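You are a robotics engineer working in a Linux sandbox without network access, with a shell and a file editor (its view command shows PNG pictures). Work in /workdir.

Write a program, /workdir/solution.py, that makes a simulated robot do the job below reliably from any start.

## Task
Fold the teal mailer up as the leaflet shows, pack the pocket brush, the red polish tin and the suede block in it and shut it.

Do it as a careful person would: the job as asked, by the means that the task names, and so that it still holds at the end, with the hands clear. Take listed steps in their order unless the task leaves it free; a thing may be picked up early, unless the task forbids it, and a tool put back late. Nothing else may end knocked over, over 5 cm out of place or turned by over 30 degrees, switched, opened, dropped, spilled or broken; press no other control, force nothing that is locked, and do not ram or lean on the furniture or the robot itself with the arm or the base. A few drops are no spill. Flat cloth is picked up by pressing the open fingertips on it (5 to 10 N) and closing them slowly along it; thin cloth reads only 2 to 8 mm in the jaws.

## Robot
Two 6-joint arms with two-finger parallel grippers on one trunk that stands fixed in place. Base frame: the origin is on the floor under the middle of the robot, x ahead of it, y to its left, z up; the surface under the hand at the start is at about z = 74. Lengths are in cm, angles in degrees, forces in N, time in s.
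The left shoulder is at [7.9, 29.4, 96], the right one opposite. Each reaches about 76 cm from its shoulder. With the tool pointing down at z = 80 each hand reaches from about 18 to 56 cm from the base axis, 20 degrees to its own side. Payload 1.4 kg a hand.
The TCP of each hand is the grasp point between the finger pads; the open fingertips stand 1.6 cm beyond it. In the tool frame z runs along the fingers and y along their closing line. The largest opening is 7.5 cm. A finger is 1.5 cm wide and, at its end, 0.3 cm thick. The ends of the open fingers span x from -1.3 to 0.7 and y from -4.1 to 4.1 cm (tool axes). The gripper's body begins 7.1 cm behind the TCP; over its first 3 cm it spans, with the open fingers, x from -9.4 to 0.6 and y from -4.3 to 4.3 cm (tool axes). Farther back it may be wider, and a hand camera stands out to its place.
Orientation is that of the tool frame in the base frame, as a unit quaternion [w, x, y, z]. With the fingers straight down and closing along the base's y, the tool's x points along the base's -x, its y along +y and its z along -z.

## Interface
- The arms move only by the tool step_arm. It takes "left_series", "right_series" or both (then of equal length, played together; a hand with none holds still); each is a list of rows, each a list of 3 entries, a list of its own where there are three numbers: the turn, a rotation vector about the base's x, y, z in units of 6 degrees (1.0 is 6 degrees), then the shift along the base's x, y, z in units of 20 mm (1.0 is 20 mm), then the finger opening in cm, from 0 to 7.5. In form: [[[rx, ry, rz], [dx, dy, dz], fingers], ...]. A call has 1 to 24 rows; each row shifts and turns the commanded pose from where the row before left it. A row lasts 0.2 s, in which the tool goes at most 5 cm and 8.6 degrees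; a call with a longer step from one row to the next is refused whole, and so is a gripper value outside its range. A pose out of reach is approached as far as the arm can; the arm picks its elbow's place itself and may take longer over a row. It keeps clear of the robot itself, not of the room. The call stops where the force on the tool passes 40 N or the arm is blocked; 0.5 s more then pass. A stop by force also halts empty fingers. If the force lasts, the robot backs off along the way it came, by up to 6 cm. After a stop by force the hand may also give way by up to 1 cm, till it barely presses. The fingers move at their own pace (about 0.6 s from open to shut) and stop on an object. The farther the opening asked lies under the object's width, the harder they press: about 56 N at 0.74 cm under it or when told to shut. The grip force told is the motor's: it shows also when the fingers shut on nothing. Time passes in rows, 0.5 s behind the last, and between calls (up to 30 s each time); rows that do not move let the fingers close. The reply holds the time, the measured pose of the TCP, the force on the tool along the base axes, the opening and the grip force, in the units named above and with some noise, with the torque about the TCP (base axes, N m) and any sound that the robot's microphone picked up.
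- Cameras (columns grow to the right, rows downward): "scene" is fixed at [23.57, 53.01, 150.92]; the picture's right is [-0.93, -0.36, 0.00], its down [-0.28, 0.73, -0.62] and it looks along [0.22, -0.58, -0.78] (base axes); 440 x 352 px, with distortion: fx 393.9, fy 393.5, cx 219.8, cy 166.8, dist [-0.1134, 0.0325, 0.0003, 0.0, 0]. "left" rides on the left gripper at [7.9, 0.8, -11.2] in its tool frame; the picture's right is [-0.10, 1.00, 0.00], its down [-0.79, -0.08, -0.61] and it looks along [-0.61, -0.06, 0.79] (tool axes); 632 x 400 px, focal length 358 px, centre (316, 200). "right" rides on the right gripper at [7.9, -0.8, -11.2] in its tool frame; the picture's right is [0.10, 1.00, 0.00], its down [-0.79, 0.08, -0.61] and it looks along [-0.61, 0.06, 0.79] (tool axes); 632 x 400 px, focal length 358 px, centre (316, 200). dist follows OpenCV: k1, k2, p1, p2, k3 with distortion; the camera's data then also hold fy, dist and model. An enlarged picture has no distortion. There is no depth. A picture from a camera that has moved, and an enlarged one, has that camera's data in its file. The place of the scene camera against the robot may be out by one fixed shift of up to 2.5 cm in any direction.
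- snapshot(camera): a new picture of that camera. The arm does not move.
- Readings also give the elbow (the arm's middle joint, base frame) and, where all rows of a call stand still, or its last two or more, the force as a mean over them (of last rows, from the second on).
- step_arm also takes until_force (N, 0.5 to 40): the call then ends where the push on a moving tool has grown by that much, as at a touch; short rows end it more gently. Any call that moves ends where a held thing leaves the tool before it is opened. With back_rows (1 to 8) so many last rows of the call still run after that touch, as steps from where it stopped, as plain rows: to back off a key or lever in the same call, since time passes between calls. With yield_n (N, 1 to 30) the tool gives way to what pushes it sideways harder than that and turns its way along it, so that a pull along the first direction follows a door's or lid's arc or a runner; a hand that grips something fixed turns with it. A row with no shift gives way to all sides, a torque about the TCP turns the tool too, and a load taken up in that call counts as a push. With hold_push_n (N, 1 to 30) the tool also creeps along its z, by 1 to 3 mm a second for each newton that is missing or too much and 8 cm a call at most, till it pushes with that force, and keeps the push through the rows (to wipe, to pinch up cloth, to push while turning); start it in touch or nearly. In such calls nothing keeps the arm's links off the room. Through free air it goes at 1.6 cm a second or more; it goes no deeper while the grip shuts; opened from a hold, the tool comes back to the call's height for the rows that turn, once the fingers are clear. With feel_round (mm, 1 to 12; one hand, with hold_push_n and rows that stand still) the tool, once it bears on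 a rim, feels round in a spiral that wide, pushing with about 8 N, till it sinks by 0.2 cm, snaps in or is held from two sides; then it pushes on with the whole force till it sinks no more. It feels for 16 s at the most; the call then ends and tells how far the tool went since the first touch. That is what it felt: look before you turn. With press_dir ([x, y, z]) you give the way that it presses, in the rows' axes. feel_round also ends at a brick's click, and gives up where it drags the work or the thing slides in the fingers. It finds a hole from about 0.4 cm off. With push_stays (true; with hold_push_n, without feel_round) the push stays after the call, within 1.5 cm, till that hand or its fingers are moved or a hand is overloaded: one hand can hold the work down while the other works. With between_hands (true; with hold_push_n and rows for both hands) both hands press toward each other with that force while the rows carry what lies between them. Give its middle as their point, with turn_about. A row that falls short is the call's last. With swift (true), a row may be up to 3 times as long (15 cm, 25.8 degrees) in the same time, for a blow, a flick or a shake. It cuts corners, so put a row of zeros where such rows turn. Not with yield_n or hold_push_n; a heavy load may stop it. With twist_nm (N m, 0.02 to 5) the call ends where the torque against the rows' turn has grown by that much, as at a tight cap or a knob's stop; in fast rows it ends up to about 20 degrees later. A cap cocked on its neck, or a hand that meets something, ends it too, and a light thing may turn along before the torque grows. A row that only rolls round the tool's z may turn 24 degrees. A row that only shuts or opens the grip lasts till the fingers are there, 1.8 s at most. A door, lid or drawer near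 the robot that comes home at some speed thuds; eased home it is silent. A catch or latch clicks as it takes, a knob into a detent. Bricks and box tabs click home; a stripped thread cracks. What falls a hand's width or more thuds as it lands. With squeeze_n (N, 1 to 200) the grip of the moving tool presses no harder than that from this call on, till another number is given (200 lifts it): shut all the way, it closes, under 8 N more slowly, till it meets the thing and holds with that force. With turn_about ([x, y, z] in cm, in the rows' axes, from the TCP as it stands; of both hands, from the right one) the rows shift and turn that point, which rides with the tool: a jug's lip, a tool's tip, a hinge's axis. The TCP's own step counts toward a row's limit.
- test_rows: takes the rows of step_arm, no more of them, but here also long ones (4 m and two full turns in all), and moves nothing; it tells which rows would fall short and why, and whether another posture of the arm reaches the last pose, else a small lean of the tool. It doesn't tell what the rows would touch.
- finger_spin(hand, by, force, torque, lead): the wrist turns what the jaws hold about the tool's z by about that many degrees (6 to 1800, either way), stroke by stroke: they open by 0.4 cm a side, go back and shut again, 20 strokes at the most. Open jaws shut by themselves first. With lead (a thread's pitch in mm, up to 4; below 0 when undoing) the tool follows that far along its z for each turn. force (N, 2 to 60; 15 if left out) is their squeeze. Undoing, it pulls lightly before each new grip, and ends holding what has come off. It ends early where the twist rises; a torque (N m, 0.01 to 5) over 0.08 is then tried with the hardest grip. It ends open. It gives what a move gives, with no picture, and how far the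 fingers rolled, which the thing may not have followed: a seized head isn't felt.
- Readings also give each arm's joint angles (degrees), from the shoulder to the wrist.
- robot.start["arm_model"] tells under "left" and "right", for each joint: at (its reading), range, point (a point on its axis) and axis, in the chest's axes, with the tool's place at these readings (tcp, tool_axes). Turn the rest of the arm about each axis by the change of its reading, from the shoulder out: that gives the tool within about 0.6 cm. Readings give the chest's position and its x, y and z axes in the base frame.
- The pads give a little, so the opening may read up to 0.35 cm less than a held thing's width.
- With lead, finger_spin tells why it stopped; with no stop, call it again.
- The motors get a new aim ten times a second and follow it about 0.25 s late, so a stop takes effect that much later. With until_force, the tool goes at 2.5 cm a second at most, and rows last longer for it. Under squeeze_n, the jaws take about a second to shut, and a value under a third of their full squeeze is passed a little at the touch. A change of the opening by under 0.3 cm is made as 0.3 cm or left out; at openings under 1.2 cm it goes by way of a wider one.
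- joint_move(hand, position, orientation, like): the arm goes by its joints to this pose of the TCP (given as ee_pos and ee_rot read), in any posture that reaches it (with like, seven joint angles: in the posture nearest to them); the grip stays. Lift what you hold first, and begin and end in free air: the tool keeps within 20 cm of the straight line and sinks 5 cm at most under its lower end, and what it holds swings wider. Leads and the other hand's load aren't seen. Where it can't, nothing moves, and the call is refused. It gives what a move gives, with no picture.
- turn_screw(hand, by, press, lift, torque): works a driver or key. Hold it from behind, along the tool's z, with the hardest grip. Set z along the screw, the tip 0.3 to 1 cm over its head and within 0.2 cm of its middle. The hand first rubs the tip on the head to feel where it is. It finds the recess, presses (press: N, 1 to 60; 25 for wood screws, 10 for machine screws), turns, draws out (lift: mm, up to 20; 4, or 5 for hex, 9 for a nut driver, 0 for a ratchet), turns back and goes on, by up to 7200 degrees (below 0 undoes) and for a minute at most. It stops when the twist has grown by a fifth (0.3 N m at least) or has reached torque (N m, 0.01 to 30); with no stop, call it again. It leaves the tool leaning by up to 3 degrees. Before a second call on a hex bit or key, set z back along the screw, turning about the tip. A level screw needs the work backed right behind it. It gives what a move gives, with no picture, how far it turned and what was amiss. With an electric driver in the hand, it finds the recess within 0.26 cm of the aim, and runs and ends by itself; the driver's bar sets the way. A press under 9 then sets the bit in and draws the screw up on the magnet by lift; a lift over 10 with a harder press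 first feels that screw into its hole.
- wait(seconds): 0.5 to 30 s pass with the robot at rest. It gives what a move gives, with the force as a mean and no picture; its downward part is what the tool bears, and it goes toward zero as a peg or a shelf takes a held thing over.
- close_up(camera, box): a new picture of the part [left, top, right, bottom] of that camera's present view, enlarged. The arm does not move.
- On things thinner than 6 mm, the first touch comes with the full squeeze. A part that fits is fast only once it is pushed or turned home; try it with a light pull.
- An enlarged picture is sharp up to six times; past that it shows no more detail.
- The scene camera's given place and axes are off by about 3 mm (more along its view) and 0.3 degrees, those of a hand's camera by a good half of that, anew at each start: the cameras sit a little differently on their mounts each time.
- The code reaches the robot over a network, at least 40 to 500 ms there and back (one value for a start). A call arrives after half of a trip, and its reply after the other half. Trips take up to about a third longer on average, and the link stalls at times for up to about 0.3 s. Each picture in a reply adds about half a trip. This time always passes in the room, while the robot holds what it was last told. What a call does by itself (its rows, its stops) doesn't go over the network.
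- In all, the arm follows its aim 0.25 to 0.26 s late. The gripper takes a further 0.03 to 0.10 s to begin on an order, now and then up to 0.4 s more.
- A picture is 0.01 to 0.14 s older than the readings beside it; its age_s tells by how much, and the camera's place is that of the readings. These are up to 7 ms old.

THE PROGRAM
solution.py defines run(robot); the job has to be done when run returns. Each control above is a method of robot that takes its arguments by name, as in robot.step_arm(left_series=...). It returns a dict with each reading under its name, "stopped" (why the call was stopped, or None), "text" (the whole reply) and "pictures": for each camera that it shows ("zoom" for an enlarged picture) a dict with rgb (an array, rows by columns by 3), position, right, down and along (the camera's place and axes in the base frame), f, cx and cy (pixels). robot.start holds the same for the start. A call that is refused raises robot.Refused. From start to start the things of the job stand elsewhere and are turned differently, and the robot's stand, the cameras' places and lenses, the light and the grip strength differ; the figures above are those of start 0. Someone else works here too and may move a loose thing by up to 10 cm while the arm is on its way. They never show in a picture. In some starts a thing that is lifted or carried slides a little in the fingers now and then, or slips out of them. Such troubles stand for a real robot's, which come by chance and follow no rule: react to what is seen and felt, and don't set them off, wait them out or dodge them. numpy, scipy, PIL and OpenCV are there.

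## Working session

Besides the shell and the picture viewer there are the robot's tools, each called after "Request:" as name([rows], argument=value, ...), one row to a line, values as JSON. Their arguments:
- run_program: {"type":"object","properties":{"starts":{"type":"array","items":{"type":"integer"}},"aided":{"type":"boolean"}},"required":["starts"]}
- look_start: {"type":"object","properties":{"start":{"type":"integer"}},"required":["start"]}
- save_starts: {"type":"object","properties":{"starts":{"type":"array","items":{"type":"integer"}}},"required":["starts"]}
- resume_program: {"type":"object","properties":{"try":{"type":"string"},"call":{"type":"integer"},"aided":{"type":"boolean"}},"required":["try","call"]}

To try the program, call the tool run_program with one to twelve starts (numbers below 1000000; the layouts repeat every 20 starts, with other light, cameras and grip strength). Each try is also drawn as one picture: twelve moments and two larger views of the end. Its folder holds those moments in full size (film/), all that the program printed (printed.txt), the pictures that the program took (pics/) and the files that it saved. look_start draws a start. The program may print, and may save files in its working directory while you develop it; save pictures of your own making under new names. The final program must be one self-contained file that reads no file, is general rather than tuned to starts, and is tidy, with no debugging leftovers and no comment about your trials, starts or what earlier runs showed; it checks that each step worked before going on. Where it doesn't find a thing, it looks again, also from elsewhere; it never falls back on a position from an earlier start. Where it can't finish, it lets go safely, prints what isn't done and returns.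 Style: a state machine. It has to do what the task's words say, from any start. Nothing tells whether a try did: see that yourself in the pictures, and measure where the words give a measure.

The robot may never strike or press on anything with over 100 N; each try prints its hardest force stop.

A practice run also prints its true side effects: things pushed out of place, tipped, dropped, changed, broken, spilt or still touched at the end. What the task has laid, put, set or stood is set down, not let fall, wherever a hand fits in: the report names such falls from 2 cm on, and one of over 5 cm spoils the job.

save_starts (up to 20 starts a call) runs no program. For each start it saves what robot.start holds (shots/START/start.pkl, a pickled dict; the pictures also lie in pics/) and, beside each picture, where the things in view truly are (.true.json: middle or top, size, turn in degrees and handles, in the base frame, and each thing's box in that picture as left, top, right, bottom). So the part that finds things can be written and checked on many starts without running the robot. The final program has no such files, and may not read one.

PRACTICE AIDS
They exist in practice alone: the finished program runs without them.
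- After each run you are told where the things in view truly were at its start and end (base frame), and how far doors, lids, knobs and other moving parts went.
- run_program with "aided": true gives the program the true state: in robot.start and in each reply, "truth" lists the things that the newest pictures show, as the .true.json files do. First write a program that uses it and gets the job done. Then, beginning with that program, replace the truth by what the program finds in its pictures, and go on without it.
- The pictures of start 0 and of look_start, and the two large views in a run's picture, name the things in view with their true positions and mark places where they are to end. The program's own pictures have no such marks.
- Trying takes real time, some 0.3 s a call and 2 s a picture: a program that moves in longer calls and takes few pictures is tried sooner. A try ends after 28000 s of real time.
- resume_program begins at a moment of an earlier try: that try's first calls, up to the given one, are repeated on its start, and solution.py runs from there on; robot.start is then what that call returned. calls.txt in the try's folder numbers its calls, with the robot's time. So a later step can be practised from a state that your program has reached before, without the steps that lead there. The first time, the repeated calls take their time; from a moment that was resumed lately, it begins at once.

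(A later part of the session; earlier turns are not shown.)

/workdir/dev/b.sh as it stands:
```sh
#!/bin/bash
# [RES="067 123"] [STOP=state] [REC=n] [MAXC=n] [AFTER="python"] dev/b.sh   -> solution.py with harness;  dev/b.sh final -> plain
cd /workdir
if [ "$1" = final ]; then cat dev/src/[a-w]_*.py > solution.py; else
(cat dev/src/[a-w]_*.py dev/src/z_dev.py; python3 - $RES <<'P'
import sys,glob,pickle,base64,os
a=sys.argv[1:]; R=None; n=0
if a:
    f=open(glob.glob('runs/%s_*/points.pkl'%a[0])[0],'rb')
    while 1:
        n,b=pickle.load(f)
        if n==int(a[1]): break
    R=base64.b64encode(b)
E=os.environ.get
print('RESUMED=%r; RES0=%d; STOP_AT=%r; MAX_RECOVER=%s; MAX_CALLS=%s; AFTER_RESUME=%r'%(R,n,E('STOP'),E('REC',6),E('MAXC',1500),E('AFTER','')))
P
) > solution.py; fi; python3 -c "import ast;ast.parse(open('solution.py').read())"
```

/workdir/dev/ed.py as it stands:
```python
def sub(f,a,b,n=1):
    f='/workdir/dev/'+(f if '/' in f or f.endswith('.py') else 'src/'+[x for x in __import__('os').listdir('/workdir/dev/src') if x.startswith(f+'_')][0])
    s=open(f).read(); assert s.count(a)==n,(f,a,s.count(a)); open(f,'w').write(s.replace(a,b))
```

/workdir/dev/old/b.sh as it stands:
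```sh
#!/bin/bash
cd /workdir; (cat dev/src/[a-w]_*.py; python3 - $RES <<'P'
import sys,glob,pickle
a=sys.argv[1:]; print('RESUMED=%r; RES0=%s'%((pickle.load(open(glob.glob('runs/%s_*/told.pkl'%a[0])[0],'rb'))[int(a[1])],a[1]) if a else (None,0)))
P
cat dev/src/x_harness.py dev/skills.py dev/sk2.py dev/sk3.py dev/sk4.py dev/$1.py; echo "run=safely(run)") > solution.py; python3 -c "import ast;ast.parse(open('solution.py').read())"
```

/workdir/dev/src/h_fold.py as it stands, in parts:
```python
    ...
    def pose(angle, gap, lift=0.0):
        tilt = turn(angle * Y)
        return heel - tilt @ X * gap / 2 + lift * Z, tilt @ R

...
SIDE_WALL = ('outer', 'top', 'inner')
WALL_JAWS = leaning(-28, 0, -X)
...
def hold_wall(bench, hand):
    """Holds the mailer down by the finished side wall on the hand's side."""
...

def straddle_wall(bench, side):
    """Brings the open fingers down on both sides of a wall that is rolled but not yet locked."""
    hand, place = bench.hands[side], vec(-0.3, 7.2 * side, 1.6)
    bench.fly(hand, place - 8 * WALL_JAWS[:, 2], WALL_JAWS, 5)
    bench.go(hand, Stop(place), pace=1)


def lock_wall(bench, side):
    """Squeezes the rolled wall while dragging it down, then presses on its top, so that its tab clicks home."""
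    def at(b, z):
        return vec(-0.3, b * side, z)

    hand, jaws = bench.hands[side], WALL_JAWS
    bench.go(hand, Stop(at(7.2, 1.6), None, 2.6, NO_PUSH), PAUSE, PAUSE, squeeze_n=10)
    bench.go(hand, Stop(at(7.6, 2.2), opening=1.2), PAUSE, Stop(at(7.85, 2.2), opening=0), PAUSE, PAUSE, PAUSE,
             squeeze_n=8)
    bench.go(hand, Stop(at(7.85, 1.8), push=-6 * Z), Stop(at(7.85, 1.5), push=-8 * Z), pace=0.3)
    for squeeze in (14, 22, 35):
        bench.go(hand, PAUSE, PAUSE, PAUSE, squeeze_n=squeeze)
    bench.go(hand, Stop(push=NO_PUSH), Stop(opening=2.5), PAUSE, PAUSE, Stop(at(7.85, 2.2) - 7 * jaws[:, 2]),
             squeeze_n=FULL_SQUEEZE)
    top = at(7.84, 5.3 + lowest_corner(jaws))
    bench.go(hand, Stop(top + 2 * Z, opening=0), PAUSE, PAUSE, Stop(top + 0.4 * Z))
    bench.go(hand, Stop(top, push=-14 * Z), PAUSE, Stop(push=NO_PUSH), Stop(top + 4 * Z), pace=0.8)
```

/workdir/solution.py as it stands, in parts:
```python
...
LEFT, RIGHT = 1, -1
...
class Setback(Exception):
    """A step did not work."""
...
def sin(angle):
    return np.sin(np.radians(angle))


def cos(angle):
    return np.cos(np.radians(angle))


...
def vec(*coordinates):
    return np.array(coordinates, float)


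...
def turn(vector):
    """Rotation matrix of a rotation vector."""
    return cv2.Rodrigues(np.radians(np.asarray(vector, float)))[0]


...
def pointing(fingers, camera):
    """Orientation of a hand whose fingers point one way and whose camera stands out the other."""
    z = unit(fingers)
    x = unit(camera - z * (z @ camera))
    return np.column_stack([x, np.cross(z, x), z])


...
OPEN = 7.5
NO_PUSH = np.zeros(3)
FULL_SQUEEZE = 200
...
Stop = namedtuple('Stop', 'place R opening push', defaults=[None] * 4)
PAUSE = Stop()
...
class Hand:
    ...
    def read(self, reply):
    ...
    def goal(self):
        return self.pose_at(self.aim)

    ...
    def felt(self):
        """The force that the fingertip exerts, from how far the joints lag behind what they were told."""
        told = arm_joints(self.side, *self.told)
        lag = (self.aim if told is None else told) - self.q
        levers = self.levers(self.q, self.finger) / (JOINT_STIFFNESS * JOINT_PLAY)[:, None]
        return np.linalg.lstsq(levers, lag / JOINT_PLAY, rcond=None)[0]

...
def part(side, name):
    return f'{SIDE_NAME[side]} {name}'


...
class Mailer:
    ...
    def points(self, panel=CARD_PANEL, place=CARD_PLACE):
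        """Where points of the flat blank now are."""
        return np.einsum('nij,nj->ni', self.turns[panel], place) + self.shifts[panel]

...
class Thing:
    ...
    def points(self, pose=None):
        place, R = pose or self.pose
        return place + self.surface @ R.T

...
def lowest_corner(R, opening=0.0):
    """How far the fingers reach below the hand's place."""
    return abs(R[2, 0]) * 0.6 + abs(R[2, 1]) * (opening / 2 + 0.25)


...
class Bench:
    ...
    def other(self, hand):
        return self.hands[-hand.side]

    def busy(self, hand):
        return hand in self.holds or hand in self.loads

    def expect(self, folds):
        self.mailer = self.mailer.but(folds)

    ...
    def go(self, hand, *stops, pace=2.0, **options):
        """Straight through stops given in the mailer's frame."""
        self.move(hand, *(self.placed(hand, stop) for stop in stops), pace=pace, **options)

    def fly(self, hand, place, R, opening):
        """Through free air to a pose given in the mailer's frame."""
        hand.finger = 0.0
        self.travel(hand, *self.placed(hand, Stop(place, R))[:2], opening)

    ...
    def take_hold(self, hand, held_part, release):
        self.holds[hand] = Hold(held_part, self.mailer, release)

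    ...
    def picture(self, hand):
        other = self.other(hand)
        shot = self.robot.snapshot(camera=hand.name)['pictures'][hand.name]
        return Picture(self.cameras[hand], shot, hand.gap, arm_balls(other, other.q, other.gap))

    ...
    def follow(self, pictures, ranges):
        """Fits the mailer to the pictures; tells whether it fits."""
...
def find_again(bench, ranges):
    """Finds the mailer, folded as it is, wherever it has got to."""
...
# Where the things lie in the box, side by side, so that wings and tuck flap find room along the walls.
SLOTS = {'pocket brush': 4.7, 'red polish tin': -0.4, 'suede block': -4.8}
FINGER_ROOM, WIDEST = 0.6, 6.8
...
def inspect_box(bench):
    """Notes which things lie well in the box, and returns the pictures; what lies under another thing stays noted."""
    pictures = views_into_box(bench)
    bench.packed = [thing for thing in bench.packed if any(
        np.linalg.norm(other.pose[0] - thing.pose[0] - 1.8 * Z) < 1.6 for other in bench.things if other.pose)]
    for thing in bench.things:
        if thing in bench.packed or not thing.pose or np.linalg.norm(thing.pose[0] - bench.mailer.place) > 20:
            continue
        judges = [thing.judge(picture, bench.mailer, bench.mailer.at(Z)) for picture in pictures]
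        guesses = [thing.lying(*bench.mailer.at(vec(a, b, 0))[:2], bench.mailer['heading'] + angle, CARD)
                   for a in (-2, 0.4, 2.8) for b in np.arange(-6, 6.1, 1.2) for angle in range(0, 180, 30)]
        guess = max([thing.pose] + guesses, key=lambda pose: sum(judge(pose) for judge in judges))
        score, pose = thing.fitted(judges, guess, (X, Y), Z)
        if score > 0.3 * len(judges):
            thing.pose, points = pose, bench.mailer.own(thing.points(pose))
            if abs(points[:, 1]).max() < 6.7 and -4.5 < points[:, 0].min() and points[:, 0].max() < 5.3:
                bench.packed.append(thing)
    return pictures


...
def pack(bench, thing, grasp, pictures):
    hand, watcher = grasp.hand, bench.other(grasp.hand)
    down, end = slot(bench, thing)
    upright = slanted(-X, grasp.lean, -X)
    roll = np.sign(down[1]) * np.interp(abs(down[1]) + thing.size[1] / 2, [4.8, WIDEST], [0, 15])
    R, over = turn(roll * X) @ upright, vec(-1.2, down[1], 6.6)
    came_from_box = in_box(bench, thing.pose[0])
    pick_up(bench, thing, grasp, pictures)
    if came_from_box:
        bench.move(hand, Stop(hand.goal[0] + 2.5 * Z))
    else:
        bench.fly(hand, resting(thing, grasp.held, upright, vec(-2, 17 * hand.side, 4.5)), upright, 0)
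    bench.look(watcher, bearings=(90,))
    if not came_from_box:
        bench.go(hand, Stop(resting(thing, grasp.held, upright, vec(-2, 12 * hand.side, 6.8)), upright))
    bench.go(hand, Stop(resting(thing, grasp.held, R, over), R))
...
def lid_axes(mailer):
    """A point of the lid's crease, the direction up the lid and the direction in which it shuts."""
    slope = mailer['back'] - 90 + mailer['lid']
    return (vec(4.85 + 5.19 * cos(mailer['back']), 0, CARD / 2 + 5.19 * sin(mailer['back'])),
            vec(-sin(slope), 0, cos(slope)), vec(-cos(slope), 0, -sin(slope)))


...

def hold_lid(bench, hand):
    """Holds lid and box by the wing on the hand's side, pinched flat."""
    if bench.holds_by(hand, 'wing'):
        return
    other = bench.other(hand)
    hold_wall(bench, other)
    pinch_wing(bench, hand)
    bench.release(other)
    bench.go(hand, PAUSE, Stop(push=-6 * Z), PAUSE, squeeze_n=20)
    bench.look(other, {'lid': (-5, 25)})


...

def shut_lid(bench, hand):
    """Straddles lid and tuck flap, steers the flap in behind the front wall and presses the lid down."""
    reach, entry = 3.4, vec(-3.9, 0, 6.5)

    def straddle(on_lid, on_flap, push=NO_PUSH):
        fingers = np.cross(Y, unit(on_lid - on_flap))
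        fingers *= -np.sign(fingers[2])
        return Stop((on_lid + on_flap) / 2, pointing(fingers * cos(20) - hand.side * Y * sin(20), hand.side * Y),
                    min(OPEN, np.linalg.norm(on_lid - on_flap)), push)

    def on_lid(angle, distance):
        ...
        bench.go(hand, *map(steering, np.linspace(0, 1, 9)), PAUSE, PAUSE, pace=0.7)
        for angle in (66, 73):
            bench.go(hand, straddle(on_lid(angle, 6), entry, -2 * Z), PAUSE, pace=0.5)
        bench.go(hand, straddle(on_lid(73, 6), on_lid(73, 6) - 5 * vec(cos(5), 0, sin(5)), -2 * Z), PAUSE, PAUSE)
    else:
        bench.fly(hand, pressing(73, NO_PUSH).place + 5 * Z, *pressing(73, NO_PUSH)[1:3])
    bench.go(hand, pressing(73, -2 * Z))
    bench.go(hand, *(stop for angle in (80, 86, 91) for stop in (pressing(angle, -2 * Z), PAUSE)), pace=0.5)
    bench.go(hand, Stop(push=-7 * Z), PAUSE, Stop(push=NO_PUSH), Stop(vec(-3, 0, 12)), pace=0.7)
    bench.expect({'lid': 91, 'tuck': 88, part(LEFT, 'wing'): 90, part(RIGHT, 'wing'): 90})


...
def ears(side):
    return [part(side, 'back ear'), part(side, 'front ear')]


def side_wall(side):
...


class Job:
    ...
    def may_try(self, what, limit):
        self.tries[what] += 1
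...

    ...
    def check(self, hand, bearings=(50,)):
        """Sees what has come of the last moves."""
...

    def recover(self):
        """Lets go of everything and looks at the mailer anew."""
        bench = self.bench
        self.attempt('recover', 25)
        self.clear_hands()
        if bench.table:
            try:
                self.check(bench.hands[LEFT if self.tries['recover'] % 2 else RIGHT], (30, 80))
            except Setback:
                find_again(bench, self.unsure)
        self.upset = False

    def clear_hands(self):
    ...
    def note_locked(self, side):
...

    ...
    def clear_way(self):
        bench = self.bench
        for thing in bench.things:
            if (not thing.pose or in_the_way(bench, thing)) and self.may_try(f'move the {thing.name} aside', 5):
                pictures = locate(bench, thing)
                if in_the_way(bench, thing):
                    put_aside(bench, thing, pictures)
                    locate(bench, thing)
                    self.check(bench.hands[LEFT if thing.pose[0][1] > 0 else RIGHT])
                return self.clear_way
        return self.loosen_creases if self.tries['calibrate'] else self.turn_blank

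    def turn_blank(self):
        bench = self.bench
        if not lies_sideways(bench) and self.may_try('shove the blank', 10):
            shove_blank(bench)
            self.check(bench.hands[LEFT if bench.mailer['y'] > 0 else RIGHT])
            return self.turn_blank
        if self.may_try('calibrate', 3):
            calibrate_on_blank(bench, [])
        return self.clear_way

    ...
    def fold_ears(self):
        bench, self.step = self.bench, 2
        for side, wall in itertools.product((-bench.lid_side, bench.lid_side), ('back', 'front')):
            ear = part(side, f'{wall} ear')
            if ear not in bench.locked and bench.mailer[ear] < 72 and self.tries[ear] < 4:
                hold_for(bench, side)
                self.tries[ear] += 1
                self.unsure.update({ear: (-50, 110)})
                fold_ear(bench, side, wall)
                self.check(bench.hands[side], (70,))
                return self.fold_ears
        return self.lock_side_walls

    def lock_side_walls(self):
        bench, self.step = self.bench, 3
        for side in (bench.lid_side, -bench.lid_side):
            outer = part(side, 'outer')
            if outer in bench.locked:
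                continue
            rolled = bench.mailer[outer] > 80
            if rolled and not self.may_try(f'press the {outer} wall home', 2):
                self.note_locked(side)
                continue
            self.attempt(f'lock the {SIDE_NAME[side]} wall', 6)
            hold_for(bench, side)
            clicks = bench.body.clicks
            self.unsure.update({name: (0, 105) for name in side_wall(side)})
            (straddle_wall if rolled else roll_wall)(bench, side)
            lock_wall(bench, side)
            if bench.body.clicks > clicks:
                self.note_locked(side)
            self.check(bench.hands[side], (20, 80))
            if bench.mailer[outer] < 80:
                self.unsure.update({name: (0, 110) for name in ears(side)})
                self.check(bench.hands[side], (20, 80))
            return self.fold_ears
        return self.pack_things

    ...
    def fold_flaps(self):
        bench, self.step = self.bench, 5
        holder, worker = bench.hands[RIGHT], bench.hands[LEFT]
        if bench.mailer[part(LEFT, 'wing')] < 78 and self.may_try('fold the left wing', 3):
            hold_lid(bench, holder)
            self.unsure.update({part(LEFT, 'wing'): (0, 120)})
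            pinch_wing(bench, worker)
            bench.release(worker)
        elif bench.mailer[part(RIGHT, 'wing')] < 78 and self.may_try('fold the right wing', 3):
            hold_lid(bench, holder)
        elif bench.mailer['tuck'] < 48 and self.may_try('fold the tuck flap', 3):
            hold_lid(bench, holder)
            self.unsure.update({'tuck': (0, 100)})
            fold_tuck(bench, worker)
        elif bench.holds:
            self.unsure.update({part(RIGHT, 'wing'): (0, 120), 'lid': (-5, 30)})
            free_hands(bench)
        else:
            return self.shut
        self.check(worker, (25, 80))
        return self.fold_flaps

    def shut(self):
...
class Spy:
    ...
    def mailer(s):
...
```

```bash
cd /workdir; awk '$1>=385 && $1<=462' runs/073_start5/trace.txt | grep -E "pack:(2[0-9]|3[0-9])|let_go|inspect|pick " | cut -c1-210; echo; awk '$1>=550 && $1<=680' runs/073_start0/trace.txt | grep -E "pack:(2[0-9]|3[0-9])|let_go|inspect|pick|SETB" | cut -c1-230
```

```text
389  inspect_box brush[59.6 -31 25.1]d[-0.5 -0.1 -3.9] tin[41.2 -39.6 7.9]d[-0.6 0 0 ] block[51.1 -40.1 -1.1]d[0.2 -0.2 -0.1]
391  pick pocket brush right cost 0.5 lean 38 out -151 open 5.6
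405   pack:31 |r e[0 -0.1 0.3] F[2 1 -3] g2.7 | brush[44.8 4.8 75.5 178 9 ]
406   let_go:5 |r e[0.2 0.1 0.4] F[1 1 -3] g3.6 | M[43.9 0.3 0.1 -2 0 ] brush[44.8 5 75.2 178 0 ]
407   let_go:6 |r e[-0.1 -0.3 -0.4] F[-2 -1 4] g3.6 | 
408   pack:35 |r e[0.1 -0.1 0 ] F[-2 -1 3] g3.6 | 
414  inspect_box brush[44.4 5.1 -1.4]*d[-0.4 0.2 -0.4] tin[41.2 -39.6 7.9]d[-0.6 0 0 ] block[51.1 -40.1 -1.1]d[0.2 -0.2 -0.1]
416  pick red polish tin right cost 0.7 lean 38 out 81 open 7.5
430   pack:31 |r e[-0.2 -0.3 -0.4] F[0 0 -1] g5.2 | tin[45.1 -0.4 75.5 28 0 ]
431   let_go:5 |r e[-0.3 -0.2 -0.4] F[1 0 -2] g6.1 | tin[45 -0.4 75.1 28 0 ]
432   let_go:6 |r e[0 -0.2 -0.3] F[-2 0 3] g6.1 | 
433   pack:35 |r e[0.1 0 -0.2] F[-2 -1 3] g6.1 | 
439  inspect_box brush[44.4 4.8 -2.5]*d[-0.4 -0.1 -1.5] tin[44.7 -0.3 105.7]*d[-0.3 0.1 0 ] block[51.1 -40.1 -1.1]d[0.2 -0.2 -0.1]
441  pick suede block right cost 0.5 lean 38 out 179 open 5.2
455   pack:31 |r e[-0.2 -0.2 -0.1] F[0 0 0] g2.3 | block[43 -4.7 75.4 177 16 ]
456   let_go:5 |r e[-0.1 -0.5 0.1] F[0 1 -1] g3.2 | tin[45.2 -0.1 75.1 29 0 ] block[43 -5 75.1 177 0 ]
457   let_go:6 |r e[0.1 -0.4 -0.3] F[-1 1 1] g3.2 | 
458   pack:35 |r e[0.1 0 -0.2] F[-2 0 3] g3.2 | 

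558  inspect_box brush[59.6 29.3 148.6]d[0.1 -0.1 -1.4] tin[59.8 -30.8 4.7]d[-0.7 0.1 0 ] block[38.8 -37 4.2]d[-0.5 0 4.2]
560  pick pocket brush left cost 0.5 lean 38 out 148 open 5.6
561   pick_up:4/travel |l e[-0.2 -0.1 -0.1] F[0 0 2] g5.6 | 
563   pick_up:10 |l e[-0.4 -0.3 -0.1] F[0 0 1] g5.6 | 
564   pick_up:11 |l e[-0.3 -0.1 0 ] F[0 0 -1] g5.6 | 
565   pick_up:12 |l e[0.2 0 0.1] F[0 0 -1] g2.7 | brush[59.7 29.5 75 -31 0 ]
566   pick_up:17 |l e[-0.1 0 -0.5] F[-2 0 4] g2.7 | brush[58.2 30 78.7 -32 1 ]
574   pack:31 |l e[-0.3 0.1 0.1] F[2 0 -4] g2.7 | brush[44.6 1.8 75.4 -4 10 ]
575   let_go:5 |l e[-0.1 0 0.2] F[1 0 -3] g3.6 | brush[44.7 1.9 75.2 -5 0 ]
576   let_go:6 |l e[-0.4 0.2 -0.4] F[0 0 0] g3.6 | 
577   pack:35 |l e[-0.1 0.1 -0.2] F[-2 0 3] g3.6 | 
583  inspect_box brush[44.3 2.2 175.9]*d[-0.4 0.2 0.9] tin[59.8 -30.8 4.7]d[-0.7 0.1 0 ] block[38.8 -37 4.2]d[-0.5 0 4.2]
585  pick red polish tin right cost 0.7 lean 38 out 121 open 7.5
586   pick_up:4/travel |r e[-0.1 0 -0.4] F[0 0 1] g7.5 | 
588   pick_up:10 |r e[-0.1 -0.1 -0.2] F[0 0 -1] g7.5 | 
589   pick_up:11 |r e[0 0.2 0 ] F[1 -1 -3] g7.5 | 
590   pick_up:12 |r e[0.4 0.1 0.1] F[0 -1 -2] g5.3 | tin[61.1 -30.5 74.9 33 0 ]
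591   pick_up:17 |r e[-0.4 0 -0.9] F[-1 1 4] g5.3 | tin[59.5 -29.7 78 33 2 ]
599   pack:31 |r e[-0.3 -0.4 -0.4] F[1 0 -1] g5.3 | tin[44.5 -3.7 75.5 87 1 ]
600   let_go:5 |r e[-0.3 -0.4 -0.5] F[0 0 -0] g6.2 | tin[44.5 -3.8 75.1 88 0 ]
601   let_go:6 |r e[0 -0.2 -0.2] F[-1 0 3] g6.2 | 
602   pack:35 |r e[0.2 0 -0.2] F[-2 -1 3] g6.2 | 
608  inspect_box brush[44.2 2 172.4]*d[-0.5 0 -2.6] tin[44 -3.7 60.8]*d[-0.5 0.1 0 ] block[38.8 -37 4.2]d[-0.5 0 4.2]
610  pick suede block right cost 0.7 lean 35 out 178 open 5.2
611   pick_up:4/travel |r e[0 0 0.1] F[1 0 -0] g5.2 | 
613   pick_up:10 |r e[-0.2 0.2 -0.2] F[4 0 -7] g5.2 | 
614   pick_up:11 |r e[-0.2 0.1 -0.2] F[4 0 -6] g5.2 | 
615   pick_up:12 |r e[0 0.1 -0.2] F[2 0 -4] g2.3 | 
616   pick_up:17 |r e[-0.2 0 0 ] F[-1 0 2] g2.3 | block[37.8 -36.8 79.3 0 0 ]
624   pack:31 |r e[-0.4 -0.1 -0.1] F[1 0 -1] g2.3 | tin[44.7 -3.3 75.1 90 0 ] block[43.4 -7.6 75.4 -2 15 ]
625   let_go:5 |r e[-0.3 -0.2 0 ] F[1 0 -1] g3.2 | M[43.7 -2.6 0.1 -4 0 ] tin[44.8 -2.9 75.1 91 0 ] block[43.4 -7.9 75.1 -3 0 ]
626   let_go:6 |r e[-0.1 -0.2 0.1] F[0 0 1] g3.2 | 
627   pack:35 |r e[-0.2 0.2 -0.2] F[-1 0 2] g3.2 | 
633  inspect_box brush[44.2 2.1 171.1]*d[-0.5 0.1 -3.9] tin[44.4 -2.8 46.2]*d[-0.4 0.1 0 ] block[42.9 -7.9 -0.2]d[-0.5 0 2.8]
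633  pick suede block right cost 7.1 lean 38 out 172 open 3.5
634   pick_up:4/travel |r e[0 0.1 0 ] F[0 0 1] g3.5 | 
636   pick_up:10 |r e[0.1 0.5 0.2] F[2 1 -4] g3.5 | 
637   pick_up:11 |r e[0.9 1.6 1.7] F[6 2 -11] g3.5 | 
638   pick_up:12 |r e[1 1.3 1.3] F[3 1 -7] g0.0 | M[43.9 -1.5 0.1 -5 0 ] brush[44.8 2.4 75.2 -4 0 ] tin[44.9 -2.6 75.1 91 0 ] block[43.6 -6.6 75.1 -3 0 ]
639   let_go:5 |r e[0 0 0] F[0 0 0] g1.6 | M[44.2 -2.2 0.1 -5 0 ] brush[44.9 2.1 75.2 -5 0 ] block[43.8 -7.3 75.1 -3 0 ]
639 SETBACK row 1 (row 1: the arm can't take that pose from this posture; short by 0.0 cm and 4.0 degrees) ['pack_things', 'pack', 'pick_up', 'let_go', 'move', 'play', 'halt']
657  inspect_box brush[43.9 1.1 -10.2]*d[-0.4 -0.1 -5.2] tin[43.9 -3.8 59.9]*d[-0.5 -0.1 0 ] block[42.3 -8.5 -2.1]*d[-0.5 0 1.9]
```

```bash
cd /workdir; cat dev/src/g_prepare.py; grep -E "MISS|SETBACK|STOP" runs/073_start5/log.txt runs/073_start17/log.txt runs/073_start4/log.txt runs/073_start0/log.txt | awk -F: '{print}' | cut -c6-190 | head -40
```

```text
# ---------------------------------------------------------------- getting ready

# Poses (x, y, z, lean) of the left hand from which the table is searched; the right hand mirrors them.
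SEARCH_POSES = ((30, 15, 97, 0), (42, 17, 100, -15), (44, 39, 99, -15), (33, 41, 96, 0))
# Leans (ahead, outward) and camera sides (ahead, outward) that put the wrist through the postures it will work in.
TRIAL_VIEWS = (((-10, 25), (0, 1)), ((-25, 0), (0, 1)), ((0, 10), (0, 1)), ((-5, 5), (-1, 0)), ((-25, 10), (-1, 0)),
               ((-10, 25), (-1, 0)), ((0, 48), (-1, 0)), ((-10, 55), (0, -1)))
PRESS_SPOTS = [vec(a, b * side, 0) for a, b in ((7.5, 0), (7.5, 6), (-7.5, 3), (-7.5, 6.5), (7, 10), (-7, 10), (0, 10.7),
                                                (0, 16.2), (13, 0), (13, 6), (15.5, 9), (18, 4))
               for side in ((1, -1) if b else (1,))]
SHOVE_PRESS = 16

Press = namedtuple('Press', 'spot R lean balls')


def search_table(bench):
    """Pictures of the whole table."""
    pictures = []
    for x, y, z, lean in SEARCH_POSES:
        poses = {hand: (vec(x, y * side, z), leaning(lean, 0, -X)) for side, hand in bench.hands.items()}
        if bench.mailer:
            for hand, pose in poses.items():
                bench.travel(hand, *pose, OPEN)
        else:
            bench.body.play({hand: hand.swing([hand.joints_for(*pose)], OPEN) for hand, pose in poses.items()})
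        pictures += [bench.picture(hand) for hand in poses]
    return pictures


def trial_pictures(bench, hand):
    """Pictures of the flat blank from many postures of the arm."""
    pictures, out = [], hand.side * Y
    bench.home(bench.other(hand))
    for (ahead, outward), (camera_ahead, camera_out) in TRIAL_VIEWS:
        R = leaning(ahead, outward * hand.side, camera_ahead * X + camera_out * out)
        pose = bench.viewpoint(hand, bench.mailer.at(4 * X), R, 35)
        if pose and (bench.table or arm_balls(hand, hand.joints_for(*pose), OPEN)[:, 0].max() < 54):
            bench.travel(hand, *pose, OPEN)
            pictures.append(bench.picture(hand))
    return pictures


def calibrate_on_blank(bench, pictures):
    """Calibrates both arms on the flat blank and finds the things; adds its own pictures to the given ones."""
    for hand in bench.hands.values():
        pictures += trial_pictures(bench, hand)
    series = sightings(pictures, bench.mailer)
    if len(series) < 4:
        raise Setback('the blank is not seen well enough')
    bench.mailer, agreeing = calibrate(list(bench.hands.values()), bench.series + [series])
    if agreeing < 0.85:
        raise Setback('the blank did not lie still')
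    bench.series.append(series)
    for picture in pictures:
        picture.develop()
    bench.table = bench.table or Table(pictures, bench.mailer)
    for thing in bench.things:
        thing.pose = thing.find(pictures, bench.table) or thing.pose


def survey(bench):
    bench.mailer = None
    pictures = search_table(bench)
    for camera in bench.cameras.values():
        camera.adjust([picture for picture in pictures if picture.camera is camera])
    for picture in pictures:
        picture.develop()
    bench.mailer = find_blank(pictures)
    if not bench.mailer:
        raise Setback('the flat mailer is not in sight')
    calibrate_on_blank(bench, pictures)
    bench.lid_side = LEFT if wrapped(bench.mailer['heading']) > 0 else RIGHT


def find_again(bench, ranges):
    """Finds the mailer, folded as it is, wherever it has got to."""
    pictures = search_table(bench)
    picture = max(pictures, key=lambda picture: (picture.teal & ~picture.hidden)[150:].sum())
    x, y, _ = picture.ground(np.median(np.argwhere(picture.teal), axis=0)[::-1]) if picture.teal.any() else X
    bench.expect({'x': x, 'y': y})
    if not bench.follow([picture], ranges):
        raise Setback('the mailer is not in sight')


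def sideways_goal(bench):
    """The blank lying crosswise, so that one arm has the lid on its side and the other the front wall."""
    return Mailer({'x': 35.5, 'y': -4 * bench.lid_side, 'heading': 92 * bench.lid_side})


def steps_to(mailer, goal):
    return {'x': goal['x'] - mailer['x'], 'y': goal['y'] - mailer['y'],
            'heading': wrapped(goal['heading'] - mailer['heading'])}


def on_the_way(mailer, steps, count):
    return [mailer.moved({name: step * share for name, step in steps.items()}) for share in np.linspace(0, 1, count)]


def lies_sideways(bench, slack=1.0):
    steps = steps_to(bench.mailer, sideways_goal(bench))
    return abs(steps['heading']) < 5 * slack and np.hypot(steps['x'], steps['y']) < 1.5 * slack


def presses(bench, hand, way):
    """How the hand can press on the blank and stay with it all the way."""
    found, obstacles = [], (NO_POINTS, NO_POINTS, bench.obstacles(hand)[2])
    for spot, angle, lean in itertools.product(PRESS_SPOTS, range(0, 360, 45), (18, 36)):
        R = slanted(level(angle), lean, level(angle))
        spot = spot + (CARD + lowest_corner(R)) * Z
        poses = [(mailer.at(spot), mailer.axes @ R) for mailer in way]
        if any(place[0] < 29 or unit(shoulder(hand.side) - place) @ axes[:, 0] < -0.1 for place, axes in poses):
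            continue
        poses += [(place - 7 * axes[:, 2], axes) for place, axes in (poses[0], poses[-1])]
        angles = [hand.joints_for(*pose) for pose in poses]
        if any(q is None or joint_room(q) < 6 for q in angles):
            continue
        rooms = np.min([bench.rooms(hand, q, 0, obstacles) for q in angles], axis=0)
        if rooms[[2, 3, 5]].min() > 2:
            found.append(Press(spot, R, lean, [arm_balls(hand, q, 0) for q in angles]))
    return found


def plan_shove(bench):
    """The steps by which to shove the blank now, and a press for both hands or for one."""
    steps = steps_to(bench.mailer, sideways_goal(bench))
    steps['heading'] = 1.1 * steps['heading'] + np.clip(steps['heading'], -3, 3)
    hands = list(bench.hands.values())
    wanted = min(1.5, bench.table.room(bench.mailer.points()) - 0.5)
    for shift, twist in ((1, 1), (0.6, 0.6), (1, 0.3), (0.3, 0.3), (1, 0), (0.4, 0)):
        stroke = {'x': steps['x'] * shift, 'y': steps['y'] * shift, 'heading': steps['heading'] * twist}
        if min(bench.table.room(mailer.points()) for mailer in on_the_way(bench.mailer, stroke, 10)) < wanted:
            continue
        way = on_the_way(bench.mailer, stroke, 4)
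        pairs = [(min(np.linalg.norm(a.spot - b.spot), 24) - (a.lean + b.lean) / 12, a, b)
                 for a, b in itertools.product(*(presses(bench, hand, way) for hand in hands))]
        for _, a, b in sorted(pairs, key=lambda pair: -pair[0]):
            if np.linalg.norm(a.spot - b.spot) > 12 and min(map(room_between, a.balls, b.balls)) > 3:
                return stroke, dict(zip(hands, (a, b)))
    hand = bench.hands[LEFT if bench.mailer['y'] > 0 else RIGHT]
    pull = vec(steps['x'], steps['y'], 0) * min(1, 12 / np.hypot(steps['x'], steps['y']))
    stroke = {'x': pull[0], 'y': pull[1]}
    options = presses(bench, hand, on_the_way(bench.mailer, stroke, 3))
    if not options:
        raise Setback('the blank is out of reach')
    return stroke, {hand: max(options, key=lambda press: bench.mailer.axes @ (press.spot - 3 * X) @ pull)}


def shove_blank(bench):
    """Presses on the blank and slides it toward where it is to lie."""
    stroke, plan = plan_shove(bench)
    for hand in bench.hands.values():
        if hand is not next(iter(plan)):
            bench.home(hand)
    pictures = []
    for hand, press in plan.items():
        bench.fly(hand, press.spot - 7 * press.R[:, 2], press.R, 0)
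        bench.take_hold(hand, 'floor', lift_off)
        pictures.append(bench.picture(hand))
    planned, bench.holds = bench.mailer, {}
    bench.follow(pictures, {})
    if np.abs(bench.mailer.points() - planned.points()).max() > 2:
        raise Setback('the blank has been moved')
    bench.body.play({hand: hand.line([bench.placed(hand, Stop(press.spot + 0.5 * Z))], 2)
                     for hand, press in plan.items()})
    count = int(max(abs(stroke.get('heading', 0)) / 4, np.hypot(stroke['x'], stroke['y']))) + 3
    way, ways, down = on_the_way(bench.mailer, stroke, count), {}, -SHOVE_PRESS * Z
    for hand, press in plan.items():
        places = [mailer.at(press.spot) for mailer in way]
        drags = [SHOVE_PRESS / 3 * step / max(0.2, np.linalg.norm(step)) for step in np.diff(places, axis=0)]
        angles = [hand.joints_near(place, mailer.axes @ press.R, hand.aim) for place, mailer in zip(places, way)]
        ways[hand] = ([(angles[0], 0, down * share) for share in (0.3, 0.6, 1, 1)]
                      + [(q, 0, down + drag) for q, drag in zip(angles, drags[:1] + drags)]
                      + [(angles[-1], 0, down * share) for share in (1, 0.5, 0)])
    bench.body.play(ways)
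    bench.mailer = on_the_way(bench.mailer, stroke, 6)[4]
    bench.body.play({hand: hand.line([Stop(hand.goal[0] + Z), Stop(hand.goal[0] + Z - 6 * hand.goal[1][:, 2])], 2)
                     for hand in plan})
073_start5/log.txt:38  MISS clear_way:8/check [45.3 37.6 40.2] d[-0.6 -0.1 0.2]  m0/0.00 0.2s
073_start5/log.txt:38  MISS clear_way:8/check [45.3 37.6 40.2] d[-0.6 -0.1 0.2]  m0/0.00 0.2s
073_start5/log.txt:38 SETBACK the mailer does not look as it should ['clear_way', 'check', 'look']
073_start5/log.txt:64  MISS clear_way:8/check [45.4 37.6 40.2] d[-0.5 -0.1 0.2]  m2/0.01 0.2s
073_start5/log.txt:64  MISS clear_way:8/check [45.4 37.6 40.2] d[-0.5 -0.1 0.2]  m2/0.01 0.2s
073_start5/log.txt:64 SETBACK the mailer does not look as it should ['clear_way', 'check', 'look']
073_start5/log.txt:68  MISS recover:7/check [45.4 37.6 40.2] d[-0.5 -0.1 0.2]  m2/0.01 0.2s
073_start5/log.txt:97  MISS shove_blank:12 [44.5 27.4 35.5] d[-0.5 -0.2 0.5]  m8/0.04 0.3s
073_start5/log.txt:99 STOP stopped in row 24 (right hand): the arm was blocked (hand on something outside); the commanded pose is now the measured one
073_start5/log.txt:99 SETBACK stopped in row 24 (right hand): the arm was blocked (hand on something outside); the commanded pose is now the measured one ['turn_blank', 'shove_blank', '
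073_start5/log.txt:115  MISS shove_blank:12 [38.8 15.8 55.4] d[-0.5 -0.2 0.4]  m6/0.05 0.3s
073_start5/log.txt:127  MISS shove_blank:12 [32 3.8 63.5] d[0.5 0.7 0.5]  m34/0.22 0.3s
073_start5/log.txt:137  MISS shove_blank:12 [35.1 -2.5 86.5] d[0.5 0.6 0.5]  m50/0.29 0.3s
073_start17/log.txt:397  MISS lock_side_walls:18/check [43.8 0.2 361.2] d[0.4 4.4 4.2] LO=0(25) RO=90(40) RT=90 RI=90 RFE=90(84) RBE=90(80) m2/0.02 3.8s
073_start17/log.txt:399  MISS lock_side_walls:18/check [43.8 0.2 361.2] d[0.4 4.3 4.2] LO=0(25) RO=90 RT=90 RI=90 RFE=90(84) RBE=90(80) m2/0.04 3.5s
073_start17/log.txt:401  MISS lock_side_walls:18/check [43.8 0.2 361.2] d[0.4 4.3 4.2] LO=0(25) RO=90 RT=90 RI=90 RFE=90(84) RBE=90(80) m5/0.04 3.4s
073_start17/log.txt:401  MISS lock_side_walls:18/check [43.8 0.2 361.2] d[0.4 4.3 4.2] LO=0(25) RO=90 RT=90 RI=90 RFE=90(84) RBE=90(80) m4/0.05 1.6s
073_start17/log.txt:401 SETBACK the mailer does not look as it should ['lock_side_walls', 'check', 'look']
073_start17/log.txt:433 STOP stopped in row 9 (right hand): the held thing left the tool; the commanded pose is now the measured one
073_start17/log.txt:433 SETBACK stopped in row 9 (right hand): the held thing left the tool; the commanded pose is now the measured one ['lock_side_walls', 'lock_wall', 'go', 'move', 'p
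073_start17/log.txt:467 STOP stopped in row 10 (right hand): the held thing left the tool; the commanded pose is now the measured one
073_start17/log.txt:467 SETBACK stopped in row 10 (right hand): the held thing left the tool; the commanded pose is now the measured one ['lock_side_walls', 'lock_wall', 'go', 'move', '
073_start17/log.txt:501 STOP stopped in row 10 (right hand): the held thing left the tool; the commanded pose is now the measured one
073_start17/log.txt:501 SETBACK stopped in row 10 (right hand): the held thing left the tool; the commanded pose is now the measured one ['lock_side_walls', 'lock_wall', 'go', 'move', '
073_start17/log.txt:537 STOP stopped in row 10 (right hand): the held thing left the tool; the commanded pose is now the measured one
073_start17/log.txt:537 SETBACK stopped in row 10 (right hand): the held thing left the tool; the commanded pose is now the measured one ['lock_side_walls', 'lock_wall', 'go', 'move', '
073_start4/log.txt:325 SETBACK row 9 (row 9: the arm would meet the other arm; short by 0.9 cm and 1.0 degrees) ['lock_side_walls', 'roll_wall', 'go', 'move', 'play', 'halt']
073_start4/log.txt:367  MISS lock_side_walls:18/check [43.2 0.5 360.5] d[-0.9 3.5 3.5] LO=0(26) LBE=87(82) RO=90 RT=90 RI=90 RFE=90(79) RBE=90(82) m2/0.02 3.0s
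073_start4/log.txt:369  MISS lock_side_walls:18/check [43.2 0.5 360.5] d[-0.9 3.5 3.5] LO=0(26) LBE=87(82) RO=90 RT=90 RI=90 RFE=90(80) RBE=90(82) m3/0.05 3.7s
073_start4/log.txt:371  MISS lock_side_walls:18/check [43.2 0.5 360.5] d[-0.9 3.5 3.5] LO=0(26) LBE=87(82) RO=90 RT=90 RI=90 RFE=90(82) RBE=90(82) m7/0.06 3.8s
073_start4/log.txt:371  MISS lock_side_walls:18/check [43.2 0.5 360.5] d[-0.9 3.5 3.5] LO=0(26) LBE=87(82) RO=90 RT=90 RI=90 RFE=90(82) RBE=90(82) m6/0.07 2.1s
073_start4/log.txt:371 SETBACK the mailer does not look as it should ['lock_side_walls', 'check', 'look']
073_start4/log.txt:403 STOP stopped in row 10 (right hand): the held thing left the tool; the commanded pose is now the measured one
073_start4/log.txt:403 SETBACK stopped in row 10 (right hand): the held thing left the tool; the commanded pose is now the measured one ['lock_side_walls', 'lock_wall', 'go', 'move', 'p
073_start4/log.txt:437 STOP stopped in row 9 (right hand): the held thing left the tool; the commanded pose is now the measured one
073_start4/log.txt:437 SETBACK stopped in row 9 (right hand): the held thing left the tool; the commanded pose is now the measured one ['lock_side_walls', 'lock_wall', 'go', 'move', 'pl
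073_start4/log.txt:473 STOP stopped in row 10 (right hand): the held thing left the tool; the commanded pose is now the measured one
073_start4/log.txt:473 SETBACK stopped in row 10 (right hand): the held thing left the tool; the commanded pose is now the measured one ['lock_side_walls', 'lock_wall', 'go', 'move', 'p
073_start0/log.txt:85  MISS shove_blank:12 [33.6 3.7 6.2] d[-0.5 0.1 0.2]  m47/0.46 0.3s
073_start0/log.txt:428  MISS lock_side_walls:18/check [45.1 0.8 3.1] d[1.4 4.2 5.1] LT=90(97) LI=90(83) RO=90 RT=90 RI=90 RFE=90(85) RBE=90(85) m4/0.04 4.4s
```

```bash
cd /workdir; cat dev/ed.py; cat > /tmp/e1.py <<'P'
exec(open('/workdir/dev/ed.py').read())
import re
s=open('dev/src/h_fold.py').read()
i=s.index('def straddle_wall')
s=s[:i]+'''def straddle_wall(bench, side):
    """Stands up a wall that is rolled but has sprung out, and brings the fingers down on both sides of it."""
    def outer_tip(b, z, gap, lean, push=NO_PUSH):
        R = turn(-lean * side * X) @ WALL_JAWS
        outward = R[:, 1] * np.sign(R[1, 1] * side)
        return Stop(vec(-0.3, b * side, z) - gap / 2 * outward, R, gap, push)

    hand = bench.hands[side]
    bench.fly(hand, *outer_tip(18, 6, 6.5, 35)[:3])
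    bench.go(hand, outer_tip(13, 2.6, 6.5, 35), outer_tip(8.4, 3.2, 6.5, 35, -2 * side * Y), PAUSE,
             outer_tip(8.3, 3, 4.8, 15, -2 * side * Y), outer_tip(8.3, 2, 4.2, 0, -side * Y), PAUSE, pace=1, squeeze_n=10)
    bench.expect({part(side, name): 90 for name in SIDE_WALL})


def lock_wall(bench, side):
    """Squeezes the rolled wall at its foot, drags its tab down into the slot and presses on its top till it clicks."""
    def at(b, z):
        return vec(-0.3, b * side, z)

    hand, jaws = bench.hands[side], WALL_JAWS
    bench.go(hand, Stop(at(7.1, 1.4), None, 2.6, NO_PUSH), PAUSE, PAUSE, Stop(at(7.5, 1.3), opening=1.2), PAUSE, PAUSE,
             Stop(at(7.85, 1.3), opening=0), PAUSE, PAUSE, PAUSE, squeeze_n=10)
    for squeeze in (18, 28, 40, 52):
        if hand.gap > 0.85:
            bench.go(hand, PAUSE, PAUSE, PAUSE, squeeze_n=squeeze)
    closed = 0.4 < hand.gap <= 0.85
    if closed:
        bench.go(hand, PAUSE, PAUSE, Stop(push=-12 * Z), PAUSE, squeeze_n=8)
        bench.go(hand, Stop(push=-8 * Z), PAUSE, PAUSE, squeeze_n=4)
    bench.go(hand, Stop(push=NO_PUSH), Stop(opening=2.5 if closed else OPEN), PAUSE, PAUSE,
             Stop(at(7.85, 2.2) - 7 * jaws[:, 2]), squeeze_n=FULL_SQUEEZE)
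    if closed:
        top = at(7.84, 5.3 + lowest_corner(jaws))
        bench.go(hand, Stop(top + 2 * Z, opening=0), PAUSE, PAUSE, Stop(top + 0.4 * Z))
        bench.go(hand, Stop(top, push=-14 * Z), PAUSE, Stop(push=NO_PUSH), Stop(top + 4 * Z), pace=0.8)
'''
open('dev/src/h_fold.py','w').write(s)

sub('k','''            if ear not in bench.locked and bench.mailer[ear] < 72 and self.tries[ear] < 4:''',
'''            if bench.mailer[part(side, 'outer')] < 30 and bench.mailer[ear] < 72 and self.tries[ear] < 4:''')
sub('k','''            rolled = bench.mailer[outer] > 80
            if rolled and not self.may_try(f'press the {outer} wall home', 2):
                self.note_locked(side)
                continue
''','''            if bench.mailer[outer] > 80 and not self.may_try(f'press the {outer} wall home', 2):
                self.note_locked(side)
                continue
            rolled = bench.mailer[outer] > 30 and sum(bench.mailer[name] for name in side_wall(side)[1:]) > 45
''')
sub('k','''            self.check(bench.hands[side], (20, 80))
            if bench.mailer[outer] < 80:
                self.unsure.update({name: (0, 110) for name in ears(side)})
                self.check(bench.hands[side], (20, 80))
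            return self.fold_ears
''','''            self.check(bench.hands[side], (20, 80))
            return self.fold_ears
''')
sub('k','''                    self.check(bench.hands[LEFT if thing.pose[0][1] > 0 else RIGHT])
''','''                    self.check(bench.nearer_hand())
''')
sub('k','''self.check(bench.hands[LEFT if bench.mailer['y'] > 0 else RIGHT])''','''self.check(bench.nearer_hand())''')
sub('k','''            try:
                self.check(bench.hands[LEFT if self.tries['recover'] % 2 else RIGHT], (30, 80))
            except Setback:
                find_again(bench, self.unsure)
''','''            try:
                self.check(bench.nearer_hand(), (30, 80))
            except Setback:
                find_again(bench, self.unsure)
''')
sub('f','''    def busy(self, hand):''','''    def nearer_hand(self):
        return self.hands[LEFT if self.mailer['y'] > 0 else RIGHT]

    def busy(self, hand):''')
sub('g','''    hand = bench.hands[LEFT if bench.mailer['y'] > 0 else RIGHT]
''','''    hand = bench.nearer_hand()
''')
sub('g','''    pictures = []
    for hand, press in plan.items():
        bench.fly(hand, press.spot - 7 * press.R[:, 2], press.R, 0)
        bench.take_hold(hand, 'floor', lift_off)
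        pictures.append(bench.picture(hand))
    planned, bench.holds = bench.mailer, {}
    bench.follow(pictures, {})
    if np.abs(bench.mailer.points() - planned.points()).max() > 2:
        raise Setback('the blank has been moved')
''','''    for hand, press in plan.items():
        bench.fly(hand, press.spot - 7 * press.R[:, 2], press.R, 0)
        bench.take_hold(hand, 'floor', lift_off)
    bench.holds.clear()
''')
# packing
sub('i','''if abs(points[:, 1]).max() < 6.7 and''','''if abs(points[:, 1]).max() < 6.9 and''')
sub('i',"""'red polish tin': -0.4,""","""'red polish tin': -0.3,""")
sub('i','''    R, over = turn(roll * X) @ upright, vec(-1.2, down[1], 6.6)
''','''    R, over = turn(roll * X) @ upright, vec(-1.2, down[1], 6.6)
    end = end - thing.size[2] / 2 * sin(roll) * Y
''')
# wings
sub('j','''def hold_lid(bench, hand):''','''def spread_wing(bench, hand):
    """Pushes a wing that leans inward back to square, so that it will pass the things in the box."""
    (crease, up, inward), out = lid_axes(bench.mailer), hand.side * Y
    R, root = pointing(-inward * sin(50) - up * cos(50), out), crease + 5.4 * up + 3 * inward
    bench.fly(hand, root + 4.2 * out - 6 * R[:, 2], R, 0)
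    bench.go(hand, Stop(root + 4.2 * out))
    bench.go(hand, Stop(root + 7.3 * out), PAUSE, Stop(root + 5.5 * out), pace=0.5)
    bench.go(hand, Stop(root + 4.5 * out - 8 * R[:, 2]))
    bench.expect({part(hand.side, 'wing'): 89})


def hold_lid(bench, hand):''')
sub('j','''    """Straddles lid and tuck flap, steers the flap in behind the front wall and presses the lid down."""''',
'''    """Steers the tuck flap in behind the front wall and presses the lid down; returns the lid's angle as felt."""''')
sub('j','''    bench.go(hand, Stop(push=-7 * Z), PAUSE, Stop(push=NO_PUSH), Stop(vec(-3, 0, 12)), pace=0.7)
    bench.expect({'lid': 91, 'tuck': 88, part(LEFT, 'wing'): 90, part(RIGHT, 'wing'): 90})
''','''    bench.go(hand, Stop(push=-7 * Z), PAUSE, PAUSE)
    reached = 91 - np.degrees(max(0, hand.pose[0][2] - hand.goal[0][2]) / 6.5)
    bench.go(hand, Stop(push=NO_PUSH), Stop(vec(-3, 0, 12)), pace=0.7)
    bench.expect({'lid': reached, 'tuck': 179 - reached, part(LEFT, 'wing'): 90, part(RIGHT, 'wing'): 90})
    return reached
''')
sub('k','''        else:
            return self.shut
        self.check(worker, (25, 80))
''','''        else:
            worker = max(bench.hands.values(), key=lambda hand: bench.mailer[part(hand.side, 'wing')])
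            wing = part(worker.side, 'wing')
            if bench.mailer[wing] < 94 or not self.may_try('spread a wing', 4):
                return self.shut
            if self.tries['spread a wing'] > 2:
                hold_wall(bench, bench.other(worker))
            self.unsure.update({wing: (60, 120)})
            spread_wing(bench, worker)
        self.check(worker, (25, 80))
''')
sub('k','''        shut_lid(bench, hand)
        self.check(hand, (15, 85))
''','''        felt = shut_lid(bench, hand)
        self.check(hand, (15, 85))
        bench.expect({'lid': min(felt, bench.mailer['lid'])})
''')
P
python3 /tmp/e1.py; sed -i "s#'runs/%s_\*/points.pkl'%a\[0\]#('runs/%s/points.pkl' if '_' in a[0] else 'runs/%s_*/points.pkl')%a[0]#" dev/b.sh; grep -n glob dev/b.sh; RES="073_start4 254" STOP=pack_things dev/b.sh; ls -la solution.py
```

```text
def sub(f,a,b,n=1):
    f='/workdir/dev/'+(f if '/' in f or f.endswith('.py') else 'src/'+[x for x in __import__('os').listdir('/workdir/dev/src') if x.startswith(f+'_')][0])
    s=open(f).read(); assert s.count(a)==n,(f,a,s.count(a)); open(f,'w').write(s.replace(a,b))
6:import sys,glob,pickle,base64,os
9:    f=open(glob.glob(('runs/%s/points.pkl' if '_' in a[0] else 'runs/%s_*/points.pkl')%a[0])[0],'rb')
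-rw-r--r-- 1 agent agent 195747 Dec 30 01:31 solution.py
```

Request:
resume_program(try="073_start4", call=254, aided=true)

```text
start 4: the program ran to its end; ended at 586 s after 56 calls; force stops 0; side effects: care box right side is still touched; care box right inner is still touched; care box right dust is still touched; picture: runs/074_start4/film.png
truly, at the start (base frame, cm): teal mailer middle [47.2, 13.2, 74.1], turned -113.0 degrees; pocket brush middle [64.8, 30.8, 75.0], turned -81.0 degrees; teal mailer inside top [47.6, 13.0, 74.2], turned -113.0 degrees; red polish tin middle [62.8, -3.9, 74.9], turned -29.0 degrees; teal mailer front wall middle [40.4, 16.1, 74.1], turned to 0.0 degrees (shut 90.0, open 0.0); teal mailer right front ear middle [36.6, 6.9, 74.1], turned to -0.0 degrees (shut 90.0, open 0.0); teal mailer left front ear middle [44.4, 25.1, 74.1], turned to -0.0 degrees (shut 90.0, open 0.0); teal mailer right outer wall middle [43.0, 3.3, 74.1], turned to -0.0 degrees (shut 90.0, open 0.0); teal mailer right wall top middle [41.9, 0.7, 74.1], turned to -0.0 degrees (shut 90.0, open 0.0); teal mailer right inner wall middle [40.9, -1.8, 74.1], turned to -0.0 degrees (shut 90.0, open 0.0); teal mailer left outer wall middle [51.4, 23.0, 74.1], turned to -0.0 degrees (shut 90.0, open 0.0); teal mailer left wall top middle [52.5, 25.6, 74.1], turned to -0.0 degrees (shut 90.0, open 0.0); teal mailer back wall middle [54.1, 10.2, 74.1], turned to -0.0 degrees (shut 90.0, open 0.0); teal mailer right back ear middle [50.0, 1.2, 74.1], turned to 0.0 degrees (shut 90.0, open 0.0); teal mailer left inner wall middle [53.6, 28.2, 74.1], turned to -0.0 degrees (shut 90.0, open 0.0); teal mailer left back ear middle [57.8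, 19.5, 74.1], turned to 0.0 degrees (shut 90.0, open 0.0)
truly, at the end (base frame, cm): teal mailer middle [44.3, 0.2, 74.1], turned -89.0 degrees; pocket brush middle [62.4, 35.7, 75.0], turned -89.0 degrees; teal mailer inside top [44.7, 0.2, 74.2], turned -89.0 degrees; red polish tin middle [63.5, -26.9, 74.9], turned -32.0 degrees; suede block middle [70.9, -20.6, 74.9], turned 25.0 degrees; teal mailer right inner wall middle [44.5, -7.4, 76.7], turned to 84.6 degrees (shut 90.0, open 0.0); teal mailer right outer wall middle [44.5, -7.9, 76.7], turned to 90.4 degrees (shut 90.0, open 0.0); teal mailer right front ear middle [41.7, -7.7, 76.5], turned to 89.8 degrees (shut 90.0, open 0.0); teal mailer right wall top middle [44.5, -7.6, 79.3], turned to 95.9 degrees (shut 90.0, open 0.0); teal mailer right back ear middle [47.3, -7.6, 76.6], turned to 89.8 degrees (shut 90.0, open 0.0); teal mailer front wall middle [39.5, 0.1, 76.7], turned to 89.8 degrees (shut 90.0, open 0.0); teal mailer right lid wing middle [49.3, -8.9, 84.2], turned to 0.1 degrees (shut 90.0, open 0.0); teal mailer back wall middle [49.2, 0.3, 76.7], turned to 88.8 degrees (shut 90.0, open 0.0); teal mailer lid middle [49.1, 0.3, 84.0], turned to 3.3 degrees (shut 90.0, open 0.0); teal mailer left inner wall middle [44.2, 7.8, 76.7], turned to 86.1 degrees (shut 90.0, open 0.0); teal mailer left wall top middle [44.2, 8.1, 79.3], turned to 93.1 degrees (shut 90.0, open 0.0)
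truly, parts that move: teal mailer front wall turns from 90 (shut) to 0 (open) degrees: 0 at the start, 0 to 90.5 on the way, 89.8 at the end; teal mailer right front ear turns from 90 (shut) to 0 (open) degrees: -0 at the start, -0 to 165.7 on the way, 89.8 at the end; teal mailer left front ear turns from 90 (shut) to 0 (open) degrees: -0 at the start, -0 to 164.8 on the way, 89.4 at the end; teal mailer right outer wall turns from 90 (shut) to 0 (open) degrees: -0 at the start, -0 to 90.4 on the way, 90.4 at the end; teal mailer right wall top turns from 90 (shut) to 0 (open) degrees: -0 at the start, -0 to 96.9 on the way, 95.9 at the end; teal mailer right inner wall turns from 90 (shut) to 0 (open) degrees: -0 at the start, -0 to 106.8 on the way, 84.6 at the end; teal mailer left outer wall turns from 90 (shut) to 0 (open) degrees: -0 at the start, -0 to 90.5 on the way, 89.5 at the end; teal mailer left wall top turns from 90 (shut) to 0 (open) degrees: -0 at the start, -0.1 to 103.6 on the way, 93.1 at the end
```

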